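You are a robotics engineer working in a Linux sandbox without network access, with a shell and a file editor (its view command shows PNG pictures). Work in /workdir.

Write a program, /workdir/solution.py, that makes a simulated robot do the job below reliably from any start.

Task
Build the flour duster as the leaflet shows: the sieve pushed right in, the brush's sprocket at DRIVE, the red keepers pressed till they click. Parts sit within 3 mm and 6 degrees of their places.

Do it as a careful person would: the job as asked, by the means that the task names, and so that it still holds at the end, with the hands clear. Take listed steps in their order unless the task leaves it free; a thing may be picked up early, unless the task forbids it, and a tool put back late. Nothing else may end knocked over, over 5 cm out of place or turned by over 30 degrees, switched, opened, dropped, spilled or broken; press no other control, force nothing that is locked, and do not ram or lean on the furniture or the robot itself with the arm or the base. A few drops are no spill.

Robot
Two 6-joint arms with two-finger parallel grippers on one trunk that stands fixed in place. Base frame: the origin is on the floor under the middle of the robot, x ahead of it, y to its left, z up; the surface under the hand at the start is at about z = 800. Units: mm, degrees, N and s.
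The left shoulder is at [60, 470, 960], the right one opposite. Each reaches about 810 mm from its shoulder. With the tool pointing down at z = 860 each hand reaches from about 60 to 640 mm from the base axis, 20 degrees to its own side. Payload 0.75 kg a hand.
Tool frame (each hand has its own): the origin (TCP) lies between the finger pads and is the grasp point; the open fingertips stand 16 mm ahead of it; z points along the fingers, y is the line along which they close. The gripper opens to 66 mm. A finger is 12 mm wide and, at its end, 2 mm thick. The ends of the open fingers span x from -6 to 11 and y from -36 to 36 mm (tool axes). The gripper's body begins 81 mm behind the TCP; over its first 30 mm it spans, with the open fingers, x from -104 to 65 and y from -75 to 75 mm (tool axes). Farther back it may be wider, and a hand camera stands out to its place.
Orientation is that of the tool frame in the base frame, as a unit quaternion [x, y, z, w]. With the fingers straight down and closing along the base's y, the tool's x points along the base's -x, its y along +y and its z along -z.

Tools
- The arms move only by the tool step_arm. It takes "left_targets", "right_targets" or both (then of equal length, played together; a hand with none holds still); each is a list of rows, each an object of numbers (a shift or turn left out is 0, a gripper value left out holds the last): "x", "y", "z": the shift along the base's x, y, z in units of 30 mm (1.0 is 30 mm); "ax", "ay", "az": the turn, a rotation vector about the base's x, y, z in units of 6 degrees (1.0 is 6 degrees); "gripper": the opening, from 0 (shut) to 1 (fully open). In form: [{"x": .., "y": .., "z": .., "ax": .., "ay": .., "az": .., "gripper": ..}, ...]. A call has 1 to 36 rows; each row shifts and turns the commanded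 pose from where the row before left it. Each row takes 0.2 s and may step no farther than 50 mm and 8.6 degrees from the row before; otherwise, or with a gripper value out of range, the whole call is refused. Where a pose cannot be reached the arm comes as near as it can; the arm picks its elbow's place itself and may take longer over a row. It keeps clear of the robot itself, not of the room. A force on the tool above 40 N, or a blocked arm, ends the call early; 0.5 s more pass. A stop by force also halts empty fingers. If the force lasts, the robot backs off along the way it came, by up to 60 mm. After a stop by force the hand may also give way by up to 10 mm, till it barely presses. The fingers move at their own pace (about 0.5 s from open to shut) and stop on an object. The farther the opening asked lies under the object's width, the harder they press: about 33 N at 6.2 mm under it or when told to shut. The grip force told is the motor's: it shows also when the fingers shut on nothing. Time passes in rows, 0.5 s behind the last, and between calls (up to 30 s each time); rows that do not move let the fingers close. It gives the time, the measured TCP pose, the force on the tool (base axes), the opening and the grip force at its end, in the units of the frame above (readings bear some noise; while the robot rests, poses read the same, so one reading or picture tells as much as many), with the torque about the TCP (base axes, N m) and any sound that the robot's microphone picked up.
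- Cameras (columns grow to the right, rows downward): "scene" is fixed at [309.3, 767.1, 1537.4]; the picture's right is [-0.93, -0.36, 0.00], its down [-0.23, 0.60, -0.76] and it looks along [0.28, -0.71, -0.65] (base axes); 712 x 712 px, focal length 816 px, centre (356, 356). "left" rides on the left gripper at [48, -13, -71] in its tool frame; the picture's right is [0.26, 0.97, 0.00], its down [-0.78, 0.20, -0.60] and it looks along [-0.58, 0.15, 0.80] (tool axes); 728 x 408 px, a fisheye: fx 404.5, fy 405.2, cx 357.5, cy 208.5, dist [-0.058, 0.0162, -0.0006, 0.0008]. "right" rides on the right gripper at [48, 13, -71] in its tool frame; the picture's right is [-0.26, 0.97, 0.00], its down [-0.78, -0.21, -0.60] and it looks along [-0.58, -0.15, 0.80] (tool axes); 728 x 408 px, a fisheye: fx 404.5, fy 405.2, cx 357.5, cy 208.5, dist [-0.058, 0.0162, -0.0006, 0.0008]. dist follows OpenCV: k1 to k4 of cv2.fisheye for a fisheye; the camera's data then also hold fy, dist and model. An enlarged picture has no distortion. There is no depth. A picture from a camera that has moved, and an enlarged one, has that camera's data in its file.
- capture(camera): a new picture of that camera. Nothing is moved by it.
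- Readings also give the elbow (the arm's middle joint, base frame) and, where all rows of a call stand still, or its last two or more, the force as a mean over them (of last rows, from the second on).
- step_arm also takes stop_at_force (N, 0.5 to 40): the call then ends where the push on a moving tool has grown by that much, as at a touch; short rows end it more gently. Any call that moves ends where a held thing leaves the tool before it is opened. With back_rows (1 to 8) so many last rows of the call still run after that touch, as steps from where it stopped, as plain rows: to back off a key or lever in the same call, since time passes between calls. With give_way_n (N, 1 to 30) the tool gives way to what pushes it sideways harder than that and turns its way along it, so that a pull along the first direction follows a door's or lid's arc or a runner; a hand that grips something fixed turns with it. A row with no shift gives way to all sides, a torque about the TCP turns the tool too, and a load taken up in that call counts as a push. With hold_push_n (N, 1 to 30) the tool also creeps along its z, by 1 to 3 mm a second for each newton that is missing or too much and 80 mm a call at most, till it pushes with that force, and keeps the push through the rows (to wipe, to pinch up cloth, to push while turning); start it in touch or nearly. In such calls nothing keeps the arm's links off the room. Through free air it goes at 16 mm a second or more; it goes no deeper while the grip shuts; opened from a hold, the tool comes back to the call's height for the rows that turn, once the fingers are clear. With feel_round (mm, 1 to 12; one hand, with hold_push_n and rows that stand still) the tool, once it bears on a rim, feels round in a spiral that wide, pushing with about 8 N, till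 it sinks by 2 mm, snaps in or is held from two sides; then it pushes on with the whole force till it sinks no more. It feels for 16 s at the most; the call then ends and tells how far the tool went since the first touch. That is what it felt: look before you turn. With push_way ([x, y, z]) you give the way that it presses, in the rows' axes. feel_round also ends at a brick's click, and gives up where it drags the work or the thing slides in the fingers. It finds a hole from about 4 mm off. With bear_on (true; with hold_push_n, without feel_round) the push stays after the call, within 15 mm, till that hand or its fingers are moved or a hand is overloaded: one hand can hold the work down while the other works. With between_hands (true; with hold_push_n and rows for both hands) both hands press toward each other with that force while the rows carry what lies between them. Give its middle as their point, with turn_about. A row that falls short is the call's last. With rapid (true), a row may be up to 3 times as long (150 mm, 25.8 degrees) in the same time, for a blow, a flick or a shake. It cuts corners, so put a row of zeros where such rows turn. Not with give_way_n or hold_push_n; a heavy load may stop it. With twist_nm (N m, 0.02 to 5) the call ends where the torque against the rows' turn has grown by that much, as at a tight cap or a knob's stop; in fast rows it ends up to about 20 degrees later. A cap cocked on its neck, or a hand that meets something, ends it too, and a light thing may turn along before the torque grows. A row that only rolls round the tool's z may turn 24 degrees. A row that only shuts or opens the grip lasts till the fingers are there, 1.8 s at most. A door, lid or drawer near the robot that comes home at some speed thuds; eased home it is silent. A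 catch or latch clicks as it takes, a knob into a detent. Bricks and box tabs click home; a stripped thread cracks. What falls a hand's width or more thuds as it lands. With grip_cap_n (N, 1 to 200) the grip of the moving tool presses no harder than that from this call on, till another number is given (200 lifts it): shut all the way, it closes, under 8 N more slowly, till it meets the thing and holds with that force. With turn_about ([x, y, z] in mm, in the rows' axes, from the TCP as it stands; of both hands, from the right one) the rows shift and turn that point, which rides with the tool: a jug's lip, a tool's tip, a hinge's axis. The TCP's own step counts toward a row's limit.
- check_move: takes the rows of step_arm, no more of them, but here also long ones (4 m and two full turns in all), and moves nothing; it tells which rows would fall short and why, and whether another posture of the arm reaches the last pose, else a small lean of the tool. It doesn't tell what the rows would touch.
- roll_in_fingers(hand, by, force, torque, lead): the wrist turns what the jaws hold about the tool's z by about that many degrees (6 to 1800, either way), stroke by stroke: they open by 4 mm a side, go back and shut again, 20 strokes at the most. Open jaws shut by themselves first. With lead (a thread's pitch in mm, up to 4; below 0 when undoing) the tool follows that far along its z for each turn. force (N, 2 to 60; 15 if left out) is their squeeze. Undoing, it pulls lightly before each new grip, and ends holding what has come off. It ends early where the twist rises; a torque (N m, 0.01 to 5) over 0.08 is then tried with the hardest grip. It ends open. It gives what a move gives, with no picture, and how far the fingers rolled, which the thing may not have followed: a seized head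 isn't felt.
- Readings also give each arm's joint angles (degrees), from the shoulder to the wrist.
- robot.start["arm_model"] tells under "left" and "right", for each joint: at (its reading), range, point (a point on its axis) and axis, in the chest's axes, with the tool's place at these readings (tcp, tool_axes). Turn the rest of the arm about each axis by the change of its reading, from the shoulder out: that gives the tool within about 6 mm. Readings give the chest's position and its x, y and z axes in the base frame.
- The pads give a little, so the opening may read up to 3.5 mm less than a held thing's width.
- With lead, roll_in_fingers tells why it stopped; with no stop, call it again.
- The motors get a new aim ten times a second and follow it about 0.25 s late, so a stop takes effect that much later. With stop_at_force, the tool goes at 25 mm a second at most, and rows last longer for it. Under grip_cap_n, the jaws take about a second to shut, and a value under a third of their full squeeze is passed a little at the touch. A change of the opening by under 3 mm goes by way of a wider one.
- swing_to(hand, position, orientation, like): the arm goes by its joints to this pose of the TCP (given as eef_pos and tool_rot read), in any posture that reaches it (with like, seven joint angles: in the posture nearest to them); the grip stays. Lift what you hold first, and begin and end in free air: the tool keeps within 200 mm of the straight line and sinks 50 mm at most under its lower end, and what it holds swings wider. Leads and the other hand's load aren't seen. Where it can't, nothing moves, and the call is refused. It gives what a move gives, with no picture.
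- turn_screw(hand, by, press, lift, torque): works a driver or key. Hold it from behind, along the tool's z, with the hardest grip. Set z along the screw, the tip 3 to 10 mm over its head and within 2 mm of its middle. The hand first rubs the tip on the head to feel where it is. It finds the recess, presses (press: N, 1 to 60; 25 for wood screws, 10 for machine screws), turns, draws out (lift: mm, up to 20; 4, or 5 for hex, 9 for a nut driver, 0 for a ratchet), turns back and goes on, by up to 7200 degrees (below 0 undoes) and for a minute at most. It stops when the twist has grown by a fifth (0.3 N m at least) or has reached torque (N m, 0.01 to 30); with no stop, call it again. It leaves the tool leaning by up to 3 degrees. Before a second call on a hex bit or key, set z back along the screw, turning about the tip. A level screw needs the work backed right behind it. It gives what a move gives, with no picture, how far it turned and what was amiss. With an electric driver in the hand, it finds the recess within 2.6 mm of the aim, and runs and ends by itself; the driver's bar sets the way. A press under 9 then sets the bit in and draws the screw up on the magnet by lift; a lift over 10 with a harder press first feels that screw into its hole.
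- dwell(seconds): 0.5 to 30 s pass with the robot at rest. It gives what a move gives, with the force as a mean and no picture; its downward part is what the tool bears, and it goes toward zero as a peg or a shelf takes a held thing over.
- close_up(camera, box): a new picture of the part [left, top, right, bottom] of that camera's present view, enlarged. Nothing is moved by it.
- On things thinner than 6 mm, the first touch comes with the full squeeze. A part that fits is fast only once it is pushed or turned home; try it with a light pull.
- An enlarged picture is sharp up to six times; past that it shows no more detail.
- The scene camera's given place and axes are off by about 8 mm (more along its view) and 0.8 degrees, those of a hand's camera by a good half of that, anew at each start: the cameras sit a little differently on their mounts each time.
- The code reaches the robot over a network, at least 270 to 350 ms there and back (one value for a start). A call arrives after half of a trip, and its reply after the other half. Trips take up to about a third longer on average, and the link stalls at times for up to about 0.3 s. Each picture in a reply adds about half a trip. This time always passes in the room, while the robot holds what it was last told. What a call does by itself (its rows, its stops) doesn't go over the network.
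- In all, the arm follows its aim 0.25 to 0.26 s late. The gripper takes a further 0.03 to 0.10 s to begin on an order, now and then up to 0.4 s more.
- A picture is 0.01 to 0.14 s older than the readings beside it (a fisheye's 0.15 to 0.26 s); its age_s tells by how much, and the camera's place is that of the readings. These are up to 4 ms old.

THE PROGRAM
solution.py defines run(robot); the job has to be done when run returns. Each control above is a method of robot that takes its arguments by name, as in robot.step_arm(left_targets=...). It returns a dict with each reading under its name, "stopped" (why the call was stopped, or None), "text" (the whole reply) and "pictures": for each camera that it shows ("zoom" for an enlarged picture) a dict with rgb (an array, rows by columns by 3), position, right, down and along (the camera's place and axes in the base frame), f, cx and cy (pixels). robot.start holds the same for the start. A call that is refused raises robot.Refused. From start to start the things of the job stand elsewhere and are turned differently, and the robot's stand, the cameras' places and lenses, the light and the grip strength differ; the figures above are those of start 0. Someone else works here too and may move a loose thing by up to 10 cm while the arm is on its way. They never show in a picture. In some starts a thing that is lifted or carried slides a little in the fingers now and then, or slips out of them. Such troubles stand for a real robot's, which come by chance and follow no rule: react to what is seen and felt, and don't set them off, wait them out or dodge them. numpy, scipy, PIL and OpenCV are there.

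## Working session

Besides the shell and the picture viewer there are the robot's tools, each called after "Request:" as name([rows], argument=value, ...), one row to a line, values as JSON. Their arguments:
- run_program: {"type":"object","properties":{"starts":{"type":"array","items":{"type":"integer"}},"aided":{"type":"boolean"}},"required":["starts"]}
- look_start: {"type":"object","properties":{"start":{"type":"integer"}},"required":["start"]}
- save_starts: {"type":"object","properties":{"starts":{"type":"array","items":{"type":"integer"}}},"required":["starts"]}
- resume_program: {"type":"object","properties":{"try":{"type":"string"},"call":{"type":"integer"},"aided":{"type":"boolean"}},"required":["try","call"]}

Start 0 reads:
time_s: 0.0
left_eef_pos: [366.9, 198.7, 1042.4]
left_tool_rot: [0.001, 1.0, 0.005, -0.005]
left_contact_force: [-0.4, 0.6, -0.6]
left_torque: [0.0, 0.0, 0.0]
left_width: 66.0
left_grasp_force: 0.1
left_joint angles: [41.5, 10.4, 0.0, 80.1, 0.1, 90.4, 41.3]
left_elbow: [143.5, 396.2, 1243.3]
right_eef_pos: [273.7, -91.9, 1097.9]
right_tool_rot: [-0.002, 1.0, -0.007, -0.003]
right_contact_force: [0.7, -1.0, 0.2]
right_torque: [0.0, 0.0, 0.0]
right_width: 66.2
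right_grasp_force: 0.1
right_joint angles: [60.6, 17.2, 0.0, 59.6, 0.0, 104.1, 60.3]
right_elbow: [132.8, -344.2, 1233.5]
chest position: [-0.0, -0.1, 960.1]
chest axes: [[1.0, 0.0, 0.0], [0.0, 1.0, 0.0], [0.0, 0.0, 1.0]]
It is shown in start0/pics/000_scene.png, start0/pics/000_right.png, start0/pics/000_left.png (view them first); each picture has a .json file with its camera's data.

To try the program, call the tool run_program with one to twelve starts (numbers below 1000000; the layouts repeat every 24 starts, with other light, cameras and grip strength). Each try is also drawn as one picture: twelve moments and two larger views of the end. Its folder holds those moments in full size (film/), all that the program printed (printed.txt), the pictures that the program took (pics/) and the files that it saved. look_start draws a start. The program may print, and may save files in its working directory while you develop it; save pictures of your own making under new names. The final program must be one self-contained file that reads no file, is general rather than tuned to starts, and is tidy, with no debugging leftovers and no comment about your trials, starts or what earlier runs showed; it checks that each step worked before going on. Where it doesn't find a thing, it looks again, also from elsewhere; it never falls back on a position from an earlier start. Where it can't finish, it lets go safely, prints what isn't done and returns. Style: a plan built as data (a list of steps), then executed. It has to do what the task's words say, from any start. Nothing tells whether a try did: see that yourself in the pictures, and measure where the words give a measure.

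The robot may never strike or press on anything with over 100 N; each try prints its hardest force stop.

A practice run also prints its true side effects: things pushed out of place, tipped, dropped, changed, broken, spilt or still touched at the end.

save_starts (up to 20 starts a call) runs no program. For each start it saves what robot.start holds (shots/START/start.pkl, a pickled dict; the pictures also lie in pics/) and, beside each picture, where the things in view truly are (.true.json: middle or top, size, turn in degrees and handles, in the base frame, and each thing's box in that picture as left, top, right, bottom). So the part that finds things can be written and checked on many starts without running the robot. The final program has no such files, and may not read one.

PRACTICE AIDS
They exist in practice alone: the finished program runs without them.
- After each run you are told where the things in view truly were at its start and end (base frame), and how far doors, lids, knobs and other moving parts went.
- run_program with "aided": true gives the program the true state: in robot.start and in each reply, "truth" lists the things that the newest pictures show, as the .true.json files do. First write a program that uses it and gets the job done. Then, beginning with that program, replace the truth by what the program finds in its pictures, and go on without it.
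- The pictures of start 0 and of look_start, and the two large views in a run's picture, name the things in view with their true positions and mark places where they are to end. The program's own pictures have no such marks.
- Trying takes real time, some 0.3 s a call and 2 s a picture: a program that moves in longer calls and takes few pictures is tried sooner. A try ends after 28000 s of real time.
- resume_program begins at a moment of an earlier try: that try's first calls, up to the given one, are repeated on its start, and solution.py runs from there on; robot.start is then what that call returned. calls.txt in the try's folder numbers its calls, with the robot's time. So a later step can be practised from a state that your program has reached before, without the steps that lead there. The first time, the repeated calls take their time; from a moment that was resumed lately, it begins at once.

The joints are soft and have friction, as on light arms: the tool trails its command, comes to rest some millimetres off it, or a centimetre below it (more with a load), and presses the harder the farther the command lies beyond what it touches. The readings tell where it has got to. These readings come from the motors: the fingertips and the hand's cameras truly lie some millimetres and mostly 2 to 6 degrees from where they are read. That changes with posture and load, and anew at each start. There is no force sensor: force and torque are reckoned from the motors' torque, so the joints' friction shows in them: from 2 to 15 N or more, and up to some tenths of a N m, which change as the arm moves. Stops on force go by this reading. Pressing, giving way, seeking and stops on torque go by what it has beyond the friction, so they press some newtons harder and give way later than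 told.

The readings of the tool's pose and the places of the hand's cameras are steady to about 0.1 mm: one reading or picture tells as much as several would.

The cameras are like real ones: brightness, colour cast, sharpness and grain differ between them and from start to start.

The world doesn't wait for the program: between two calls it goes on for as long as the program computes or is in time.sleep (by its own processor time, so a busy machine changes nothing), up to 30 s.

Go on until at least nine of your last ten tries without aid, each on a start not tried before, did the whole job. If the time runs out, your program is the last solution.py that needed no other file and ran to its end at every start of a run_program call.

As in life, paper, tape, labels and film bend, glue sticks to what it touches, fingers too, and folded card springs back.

```bash
cd /workdir; ls -laR . | head -50; nproc; free -g; python3 -V; pip list 2>/dev/null | head -50
```

```text
.:
total 16
drwxr-xr-x  4 agent agent 4096 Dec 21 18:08 .
drwxr-xr-x 22 root  root  4096 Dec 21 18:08 ..
drwxr-xr-x  2 agent agent 4096 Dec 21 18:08 pics
drwxr-xr-x  3 agent agent 4096 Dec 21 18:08 start0

./pics:
total 8
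drwxr-xr-x 2 agent agent 4096 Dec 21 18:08 .
drwxr-xr-x 4 agent agent 4096 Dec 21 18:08 ..

./start0:
total 12
drwxr-xr-x 3 agent agent 4096 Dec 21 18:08 .
drwxr-xr-x 4 agent agent 4096 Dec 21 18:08 ..
drwxr-xr-x 2 agent agent 4096 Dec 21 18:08 pics

./start0/pics:
total 1372
drwxr-xr-x 2 agent agent   4096 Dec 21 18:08 .
drwxr-xr-x 3 agent agent   4096 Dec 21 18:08 ..
-rw-r--r-- 1 agent agent    269 Jan  1  1970 000_left.json
-rw-r--r-- 1 agent agent 346566 Jan  1  1970 000_left.png
-rw-r--r-- 1 agent agent    273 Jan  1  1970 000_right.json
-rw-r--r-- 1 agent agent 351705 Jan  1  1970 000_right.png
-rw-r--r-- 1 agent agent    195 Jan  1  1970 000_scene.json
-rw-r--r-- 1 agent agent 683246 Jan  1  1970 000_scene.png
2
               total        used        free      shared  buff/cache   available
Mem:               3           0           3           0           0           3
Swap:              0           0           0
Python 3.13.15
```

View /workdir/start0/pics/000_scene.png

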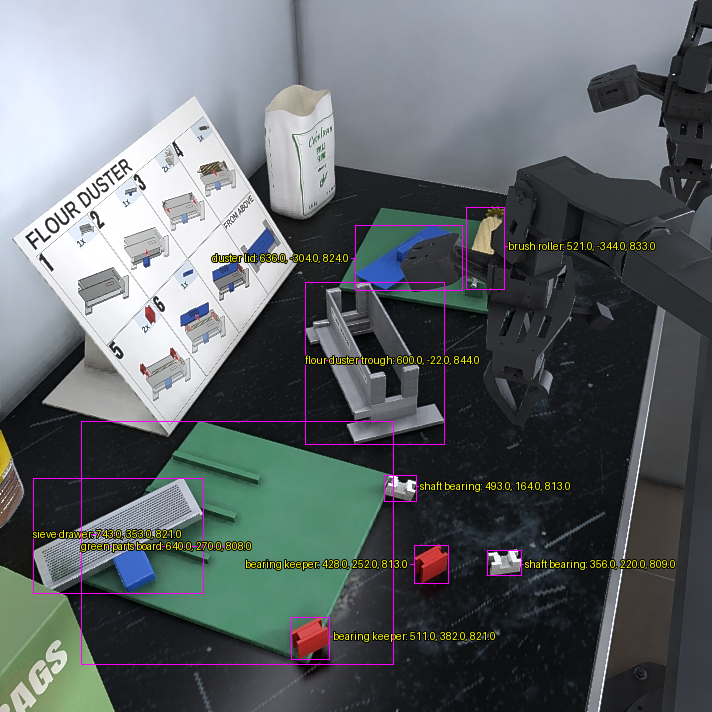

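View /workdir/start0/pics/000_right.png

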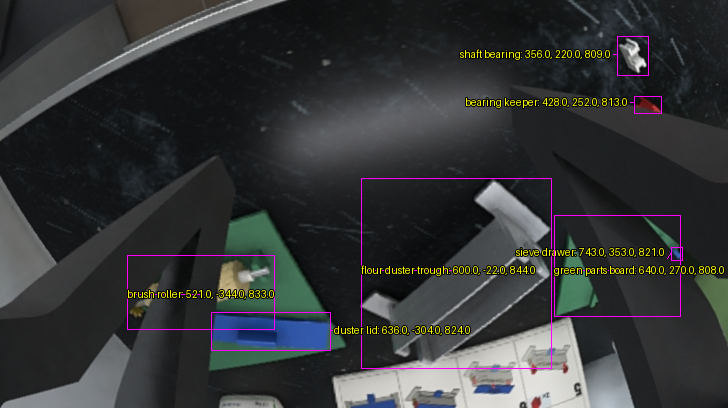

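View /workdir/start0/pics/000_left.png

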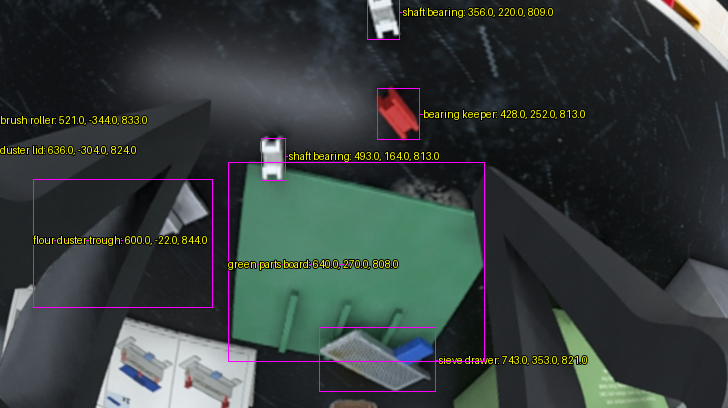

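Request:
save_starts(starts=[0,1,2,3,4,5,6,7,8,9,10,11])

```text
shots/0: start.pkl, pics/000_scene.true.json, pics/000_right.true.json, pics/000_left.true.json
shots/1: start.pkl, pics/000_scene.true.json, pics/000_right.true.json, pics/000_left.true.json
shots/2: start.pkl, pics/000_scene.true.json, pics/000_right.true.json, pics/000_left.true.json
shots/3: start.pkl, pics/000_scene.true.json, pics/000_right.true.json, pics/000_left.true.json
shots/4: start.pkl, pics/000_scene.true.json, pics/000_right.true.json, pics/000_left.true.json
shots/5: start.pkl, pics/000_scene.true.json, pics/000_right.true.json, pics/000_left.true.json
shots/6: start.pkl, pics/000_scene.true.json, pics/000_right.true.json, pics/000_left.true.json
shots/7: start.pkl, pics/000_scene.true.json, pics/000_right.true.json, pics/000_left.true.json
shots/8: start.pkl, pics/000_scene.true.json, pics/000_right.true.json, pics/000_left.true.json
shots/9: start.pkl, pics/000_scene.true.json, pics/000_right.true.json, pics/000_left.true.json
shots/10: start.pkl, pics/000_scene.true.json, pics/000_right.true.json, pics/000_left.true.json
shots/11: start.pkl, pics/000_scene.true.json, pics/000_right.true.json, pics/000_left.true.json
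```

```bash
cd /workdir; cat start0/pics/*.json; python3 -c "
import numpy, scipy, cv2, PIL; print(numpy.__version__, scipy.__version__, cv2.__version__, PIL.__version__)"; python3 -c "import matplotlib"; python3 -c "import numba"; python3 -c "import torch"; which gcc g++ cc
```

```text
{"position": [319.5, 186.1, 1113.6], "right": [-0.2544, 0.967, 0.011], "down": [0.7816, 0.1989, 0.5912], "along": [0.5695, 0.159, -0.8064], "f": 404.5, "cx": 357.5, "cy": 208.5, "fy": 405.2, "dist": [-0.058, 0.0162, -0.0006, 0.0008], "model": "fisheye", "age_s": 0.167}{"position": [226.5, -78.9, 1169.2], "right": [0.2511, 0.9678, -0.015], "down": [0.7804, -0.1932, 0.5947], "along": [0.5726, -0.1611, -0.8038], "f": 404.5, "cx": 357.5, "cy": 208.5, "fy": 405.2, "dist": [-0.058, 0.0162, -0.0006, 0.0008], "model": "fisheye", "age_s": 0.227}{"position": [309.3, 767.1, 1537.4], "right": [-0.9327, -0.3605, 0.0], "down": [-0.2331, 0.603, -0.763], "along": [0.2751, -0.7116, -0.6464], "f": 815.7, "cx": 356.0, "cy": 356.0, "age_s": 0.043}2.3.5 1.16.1 4.12.0 12.3.0Traceback (most recent call last):
  File "<string>", line 1, in <module>
    import matplotlib
ModuleNotFoundError: No module named 'matplotlib'
Traceback (most recent call last):
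  File "<string>", line 1, in <module>
    import numba
ModuleNotFoundError: No module named 'numba'
Traceback (most recent call last):
  File "<string>", line 1, in <module>
    import torch
ModuleNotFoundError: No module named 'torch'
which: no gcc in (/usr/local/sbin:/usr/local/bin:/usr/sbin:/usr/bin:/sbin:/bin)
which: no g++ in (/usr/local/sbin:/usr/local/bin:/usr/sbin:/usr/bin:/sbin:/bin)
which: no cc in (/usr/local/sbin:/usr/local/bin:/usr/sbin:/usr/bin:/sbin:/bin)
```

Request:
save_starts(starts=[12,13,14,15,16,17,18,19,20,21,22,23])

```text
shots/12: start.pkl, pics/000_scene.true.json, pics/000_right.true.json, pics/000_left.true.json
shots/13: start.pkl, pics/000_scene.true.json, pics/000_right.true.json, pics/000_left.true.json
shots/14: start.pkl, pics/000_scene.true.json, pics/000_right.true.json, pics/000_left.true.json
shots/15: start.pkl, pics/000_scene.true.json, pics/000_right.true.json, pics/000_left.true.json
shots/16: start.pkl, pics/000_scene.true.json, pics/000_right.true.json, pics/000_left.true.json
shots/17: start.pkl, pics/000_scene.true.json, pics/000_right.true.json, pics/000_left.true.json
shots/18: start.pkl, pics/000_scene.true.json, pics/000_right.true.json, pics/000_left.true.json
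shots/19: start.pkl, pics/000_scene.true.json, pics/000_right.true.json, pics/000_left.true.json
shots/20: start.pkl, pics/000_scene.true.json, pics/000_right.true.json, pics/000_left.true.json
shots/21: start.pkl, pics/000_scene.true.json, pics/000_right.true.json, pics/000_left.true.json
shots/22: start.pkl, pics/000_scene.true.json, pics/000_right.true.json, pics/000_left.true.json
shots/23: start.pkl, pics/000_scene.true.json, pics/000_right.true.json, pics/000_left.true.json
```

```bash
cd /workdir; ls -R shots/0; cat shots/0/pics/000_scene.true.json; echo; python3 -c "
import pickle
d=pickle.load(open('shots/0/start.pkl','rb'))
for k,v in d.items():
    if k=='pictures':
        for c,p in v.items(): print(c,{a:(b if a!='rgb' else b.shape) for a,b in p.items()})
    else: print(k,':',v)
"
```

```text
shots/0:
pics
start.pkl

shots/0/pics:
000_left.json
000_left.png
000_left.true.json
000_right.json
000_right.png
000_right.true.json
000_scene.json
000_scene.png
000_scene.true.json
{"time_s": 0.0, "things": [{"name": "flour duster trough", "centre": [600.0, -22.0, 844.0], "size": [240.0, 120.0, 88.0], "yaw": 129.0, "tilt": 0, "foot_top_z": [800.0, 888.0], "box": [305, 282, 444, 444]}, {"name": "sieve drawer", "centre": [743.0, 353.0, 821.0], "size": [178.0, 104.0, 14.0], "yaw": -129.0, "tilt": 8, "foot_top_z": [800.0, 843.0], "box": [33, 478, 203, 593]}, {"name": "shaft bearing", "centre": [356.0, 220.0, 809.0], "size": [15.0, 32.0, 18.0], "yaw": -60.0, "tilt": 0, "foot_top_z": [800.0, 818.0], "box": [487, 550, 521, 575]}, {"name": "shaft bearing", "centre": [493.0, 164.0, 813.0], "size": [15.0, 32.0, 18.0], "yaw": 103.0, "tilt": 16, "foot_top_z": [800.0, 827.0], "box": [384, 475, 416, 501]}, {"name": "brush roller", "centre": [521.0, -344.0, 833.0], "size": [224.0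, 41.0, 41.0], "yaw": -85.0, "tilt": 11, "foot_top_z": [809.0, 857.0], "box": [466, 207, 504, 289]}, {"name": "duster lid", "centre": [636.0, -304.0, 824.0], "size": [198.0, 64.0, 32.0], "yaw": -110.0, "tilt": 0, "foot_top_z": [808.0, 840.0], "box": [355, 225, 462, 290]}, {"name": "bearing keeper", "centre": [511.0, 382.0, 821.0], "size": [15.0, 32.0, 27.0], "yaw": 141.0, "tilt": 0, "foot_top_z": [808.0, 835.0], "box": [291, 617, 329, 659]}, {"name": "bearing keeper", "centre": [428.0, 252.0, 813.0], "size": [15.0, 32.0, 27.0], "yaw": -37.0, "tilt": 0, "foot_top_z": [800.0, 827.0], "box": [414, 545, 448, 583]}, {"name": "green parts board", "centre": [640.0, 270.0, 808.0], "size": [256.0, 266.0, 17.0], "yaw": -90.0, "tilt": 0, "foot_top_z": [800.0, 817.0], "box": [81, 421, 393, 664]}]}
stopped : None
text : time_s: 0.0
left_eef_pos: [366.9, 198.7, 1042.4]
left_tool_rot: [0.001, 1.0, 0.005, -0.005]
left_contact_force: [-0.4, 0.6, -0.6]
left_torque: [0.0, 0.0, 0.0]
left_width: 66.0
left_grasp_force: 0.1
left_joint angles: [41.5, 10.4, 0.0, 80.1, 0.1, 90.4, 41.3]
left_elbow: [143.5, 396.2, 1243.3]
right_eef_pos: [273.7, -91.9, 1097.9]
right_tool_rot: [-0.002, 1.0, -0.007, -0.003]
right_contact_force: [0.7, -1.0, 0.2]
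right_torque: [0.0, 0.0, 0.0]
right_width: 66.2
right_grasp_force: 0.1
right_joint angles: [60.6, 17.2, 0.0, 59.6, 0.0, 104.1, 60.3]
right_elbow: [132.8, -344.2, 1233.5]
chest position: [-0.0, -0.1, 960.1]
chest axes: [[1.0, 0.0, 0.0], [0.0, 1.0, 0.0], [0.0, 0.0, 1.0]]
time_s : 0.0
left_eef_pos : [366.9, 198.7, 1042.4]
left_tool_rot : [0.001, 1.0, 0.005, -0.005]
left_contact_force : [-0.4, 0.6, -0.6]
left_torque : [0.0, 0.0, 0.0]
left_width : 66.0
left_grasp_force : 0.1
left_joint angles : [41.5, 10.4, 0.0, 80.1, 0.1, 90.4, 41.3]
left_elbow : [143.5, 396.2, 1243.3]
right_eef_pos : [273.7, -91.9, 1097.9]
right_tool_rot : [-0.002, 1.0, -0.007, -0.003]
right_contact_force : [0.7, -1.0, 0.2]
right_torque : [0.0, 0.0, 0.0]
right_width : 66.2
right_grasp_force : 0.1
right_joint angles : [60.6, 17.2, 0.0, 59.6, 0.0, 104.1, 60.3]
right_elbow : [132.8, -344.2, 1233.5]
chest position : [-0.0, -0.1, 960.1]
chest axes : [[1.0, 0.0, 0.0], [0.0, 1.0, 0.0], [0.0, 0.0, 1.0]]
scene {'position': array([ 309.3,  767.1, 1537.4]), 'right': array([-0.9327, -0.3605,  0.    ]), 'down': array([-0.2331,  0.603 , -0.763 ]), 'along': array([ 0.2751, -0.7116, -0.6464]), 'f': 815.7, 'cx': 356.0, 'cy': 356.0, 'age_s': 0.043, 'rgb': (712, 712, 3)}
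right {'position': array([ 226.5,  -78.9, 1169.2]), 'right': array([ 0.2511,  0.9678, -0.015 ]), 'down': array([ 0.7804, -0.1932,  0.5947]), 'along': array([ 0.5726, -0.1611, -0.8038]), 'f': 404.5, 'cx': 357.5, 'cy': 208.5, 'fy': 405.2, 'dist': array([-0.058 ,  0.0162, -0.0006,  0.0008]), 'model': 'fisheye', 'age_s': 0.227, 'rgb': (408, 728, 3)}
left {'position': array([ 319.5,  186.1, 1113.6]), 'right': array([-0.2544,  0.967 ,  0.011 ]), 'down': array([0.7816, 0.1989, 0.5912]), 'along': array([ 0.5695,  0.159 , -0.8064]), 'f': 404.5, 'cx': 357.5, 'cy': 208.5, 'fy': 405.2, 'dist': array([-0.058 ,  0.0162, -0.0006,  0.0008]), 'model': 'fisheye', 'age_s': 0.167, 'rgb': (408, 728, 3)}
arm_model : {'left': {'at': [41.46, 10.36, 0.0, 80.06, 0.05, 90.4, 41.26], 'range': [[-175.0, 175.0], [-104.0, 70.0], [0.0, 0.0], [2.0, 178.0], [-175.0, 175.0], [-105.0, 126.0], [-175.0, 175.0]], 'point': [[60.0, 470.0, -48.0], [60.0, 470.0, 0.0], [60.0, 470.0, 0.0], [144.3, 395.5, 284.4], [294.2, 263.1, 282.9], [369.1, 196.9, 282.2], [368.0, 197.8, 177.5]], 'axis': [[0.0, 0.0, -1.0], [0.6621, 0.7494, 0.0], [0.0, 0.0, 0.0], [0.6621, 0.7494, 0.0], [-0.7494, 0.6621, 0.0073], [0.6621, 0.7494, -0.0009], [0.0113, -0.0088, 0.9999]], 'slides': [False, False, False, False, False, False, False], 'tcp': [367.0, 198.6, 82.5], 'tool_axes': [[-0.9999, 0.0026, 0.0105], [0.0026, 1.0, 0.0088], [-0.0105, 0.0088, -0.9999]]}, 'right': {'at': [60.55, 17.18, 0.0, 59.6, 0.0, 104.14, 60.29], 'range': [[-175.0, 175.0], [-104.0, 70.0], [0.0, 0.0], [2.0, 178.0], [-175.0, 175.0], [-105.0, 126.0], [-175.0, 175.0]], 'point': [[60.0, -470.0, -48.1], [60.0, -470.0, 0.0], [60.0, -470.0, 0.0], [131.5, -343.3, 269.0], [227.3, -173.7, 314.7], [275.1, -89.0, 337.6], [274.3, -90.4, 232.9]], 'axis': [[0.0, 0.0, 1.0], [-0.8708, 0.4916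, 0.0], [0.0, 0.0, 0.0], [-0.8708, 0.4916, 0.0], [0.4786, 0.8477, 0.2286], [-0.8708, 0.4916, 0.0001], [-0.008, -0.0141, -0.9999]], 'slides': [False, False, False, False, False, False, False], 'tcp': [273.6, -91.8, 137.9], 'tool_axes': [[-1.0, -0.0037, 0.0073], [-0.0038, 0.9999, -0.014], [-0.0072, -0.0141, -0.9999]]}}
```

```bash
cd /workdir; mkdir -p v; cat > ov.py <<'E'
import pickle, json, numpy as np, cv2
for k in range(4):
    ims=[]
    for s in range(k*6,k*6+6):
        d=pickle.load(open(f'shots/{s}/start.pkl','rb'))
        im=d['pictures']['scene']['rgb'][:,:,::-1].copy()
        cv2.putText(im,str(s),(10,30),0,1,(0,255,255),2)
        ims.append(im)
    cv2.imwrite(f'v/ov{k}.png',np.vstack([np.hstack(ims[:3]),np.hstack(ims[3:])]))
for s in range(24):
    d=pickle.load(open(f'shots/{s}/start.pkl','rb'))
    T={}
    for c in ['scene','left','right']:
        for t in json.load(open(f'shots/{s}/pics/000_{c}.true.json'))['things']:
            T[(t['name'],tuple(t['centre']))]=t
    print(s,d['pictures']['scene']['position'],d['pictures']['scene']['along'],d['pictures']['scene']['f'],d['left_eef_pos'],d['right_eef_pos'])
    for t in sorted(T.values(),key=lambda t:t['name']): print('   ',t['name'],t['centre'],t['size'],t['yaw'],t['tilt'],t['foot_top_z'])
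E
python3 ov.py
```

```text
0 [ 309.3  767.1 1537.4] [ 0.2751 -0.7116 -0.6464] 815.7 [366.9, 198.7, 1042.4] [273.7, -91.9, 1097.9]
    bearing keeper [511.0, 382.0, 821.0] [15.0, 32.0, 27.0] 141.0 0 [808.0, 835.0]
    bearing keeper [428.0, 252.0, 813.0] [15.0, 32.0, 27.0] -37.0 0 [800.0, 827.0]
    brush roller [521.0, -344.0, 833.0] [224.0, 41.0, 41.0] -85.0 11 [809.0, 857.0]
    duster lid [636.0, -304.0, 824.0] [198.0, 64.0, 32.0] -110.0 0 [808.0, 840.0]
    flour duster trough [600.0, -22.0, 844.0] [240.0, 120.0, 88.0] 129.0 0 [800.0, 888.0]
    green parts board [640.0, 270.0, 808.0] [256.0, 266.0, 17.0] -90.0 0 [800.0, 817.0]
    shaft bearing [356.0, 220.0, 809.0] [15.0, 32.0, 18.0] -60.0 0 [800.0, 818.0]
    shaft bearing [493.0, 164.0, 813.0] [15.0, 32.0, 18.0] 103.0 16 [800.0, 827.0]
    sieve drawer [743.0, 353.0, 821.0] [178.0, 104.0, 14.0] -129.0 8 [800.0, 843.0]
1 [ 124.2  678.8 2018.7] [ 0.3483 -0.441  -0.8272] 978.1 [355.5, 219.5, 1043.0] [278.6, -78.4, 1101.2]
    bearing keeper [566.0, 343.0, 821.0] [15.0, 32.0, 27.0] 76.0 0 [808.0, 835.0]
    bearing keeper [542.0, 144.0, 813.0] [15.0, 32.0, 27.0] 69.0 0 [800.0, 827.0]
    brush roller [530.0, -245.0, 833.0] [224.0, 41.0, 41.0] -101.0 11 [809.0, 857.0]
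    duster lid [666.0, -322.0, 824.0] [198.0, 64.0, 32.0] -72.0 0 [808.0, 840.0]
    flour duster trough [617.0, 7.0, 844.0] [240.0, 120.0, 88.0] 176.0 0 [800.0, 888.0]
    green parts board [640.0, 320.0, 808.0] [256.0, 266.0, 17.0] -90.0 0 [800.0, 817.0]
    shaft bearing [462.0, 277.0, 809.0] [15.0, 32.0, 18.0] 163.0 0 [800.0, 818.0]
    shaft bearing [540.0, 241.0, 817.0] [15.0, 32.0, 18.0] 155.0 0 [808.0, 826.0]
    sieve drawer [711.0, 320.0, 824.0] [178.0, 104.0, 14.0] -90.0 0 [817.0, 831.0]
2 [ 232.8 -474.8 1735.6] [ 0.3012  0.4968 -0.8139] 677.1 [300.9, 186.7, 1093.7] [343.1, -78.6, 1041.1]
    bearing keeper [534.0, 456.0, 819.0] [15.0, 32.0, 27.0] 12.0 23 [800.0, 838.0]
    bearing keeper [584.0, 298.0, 821.0] [15.0, 32.0, 27.0] -122.0 0 [808.0, 835.0]
    brush roller [551.0, -304.0, 833.0] [224.0, 41.0, 41.0] -95.0 11 [809.0, 857.0]
    duster lid [680.0, -311.0, 824.0] [198.0, 64.0, 32.0] -95.0 0 [808.0, 840.0]
    flour duster trough [531.0, 21.0, 844.0] [240.0, 120.0, 88.0] -136.0 0 [800.0, 888.0]
    green fittings board [626.0, -306.0, 818.0] [256.0, 266.0, 36.0] -95.0 0 [800.0, 836.0]
    shaft bearing [588.0, 223.0, 817.0] [15.0, 32.0, 18.0] 3.0 0 [808.0, 826.0]
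    shaft bearing [379.0, 255.0, 809.0] [15.0, 32.0, 18.0] -24.0 0 [800.0, 818.0]
    sieve drawer [692.0, 308.0, 824.0] [178.0, 104.0, 14.0] -78.0 0 [817.0, 831.0]
3 [ -15.4  594.7 2036.1] [ 0.432  -0.3576 -0.8279] 978.1 [372.9, 243.6, 1065.9] [279.9, -70.0, 1073.4]
    bearing keeper [377.0, 341.0, 813.0] [15.0, 32.0, 27.0] -11.0 0 [800.0, 827.0]
    bearing keeper [489.0, 348.0, 819.0] [15.0, 32.0, 27.0] -78.0 22 [800.0, 837.0]
    brush roller [551.0, -259.0, 833.0] [224.0, 41.0, 41.0] -91.0 11 [809.0, 857.0]
    duster lid [677.0, -195.0, 824.0] [198.0, 64.0, 32.0] 62.0 0 [808.0, 840.0]
    flour duster trough [618.0, 59.0, 844.0] [240.0, 120.0, 88.0] 11.0 0 [800.0, 888.0]
    green parts board [632.0, 354.0, 808.0] [256.0, 266.0, 17.0] -87.0 0 [800.0, 817.0]
    shaft bearing [492.0, 250.0, 814.0] [15.0, 32.0, 18.0] -52.0 17 [800.0, 828.0]
    shaft bearing [555.0, 244.0, 817.0] [15.0, 32.0, 18.0] -125.0 0 [808.0, 826.0]
    sieve drawer [703.0, 358.0, 824.0] [178.0, 104.0, 14.0] -87.0 0 [817.0, 831.0]
4 [ 200.1  918.9 1628.8] [ 0.2245 -0.6894 -0.6887] 688.6 [332.0, 712.3, 1090.7] [266.2, -112.4, 1107.8]
    bearing keeper [428.0, 134.0, 813.0] [15.0, 32.0, 27.0] -180.0 0 [800.0, 827.0]
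    bearing keeper [575.0, 161.0, 821.0] [15.0, 32.0, 27.0] -171.0 0 [808.0, 835.0]
    brush roller [511.0, -418.0, 833.0] [224.0, 41.0, 41.0] -82.0 11 [809.0, 857.0]Traceback (most recent call last):
  File "/workdir/ov.py", line 17, in <module>
    for t in sorted(T.values(),key=lambda t:t['name']): print('   ',t['name'],t['centre'],t['size'],t['yaw'],t['tilt'],t['foot_top_z'])
                                                                                          ~^^^^^^^^
KeyError: 'size'
```

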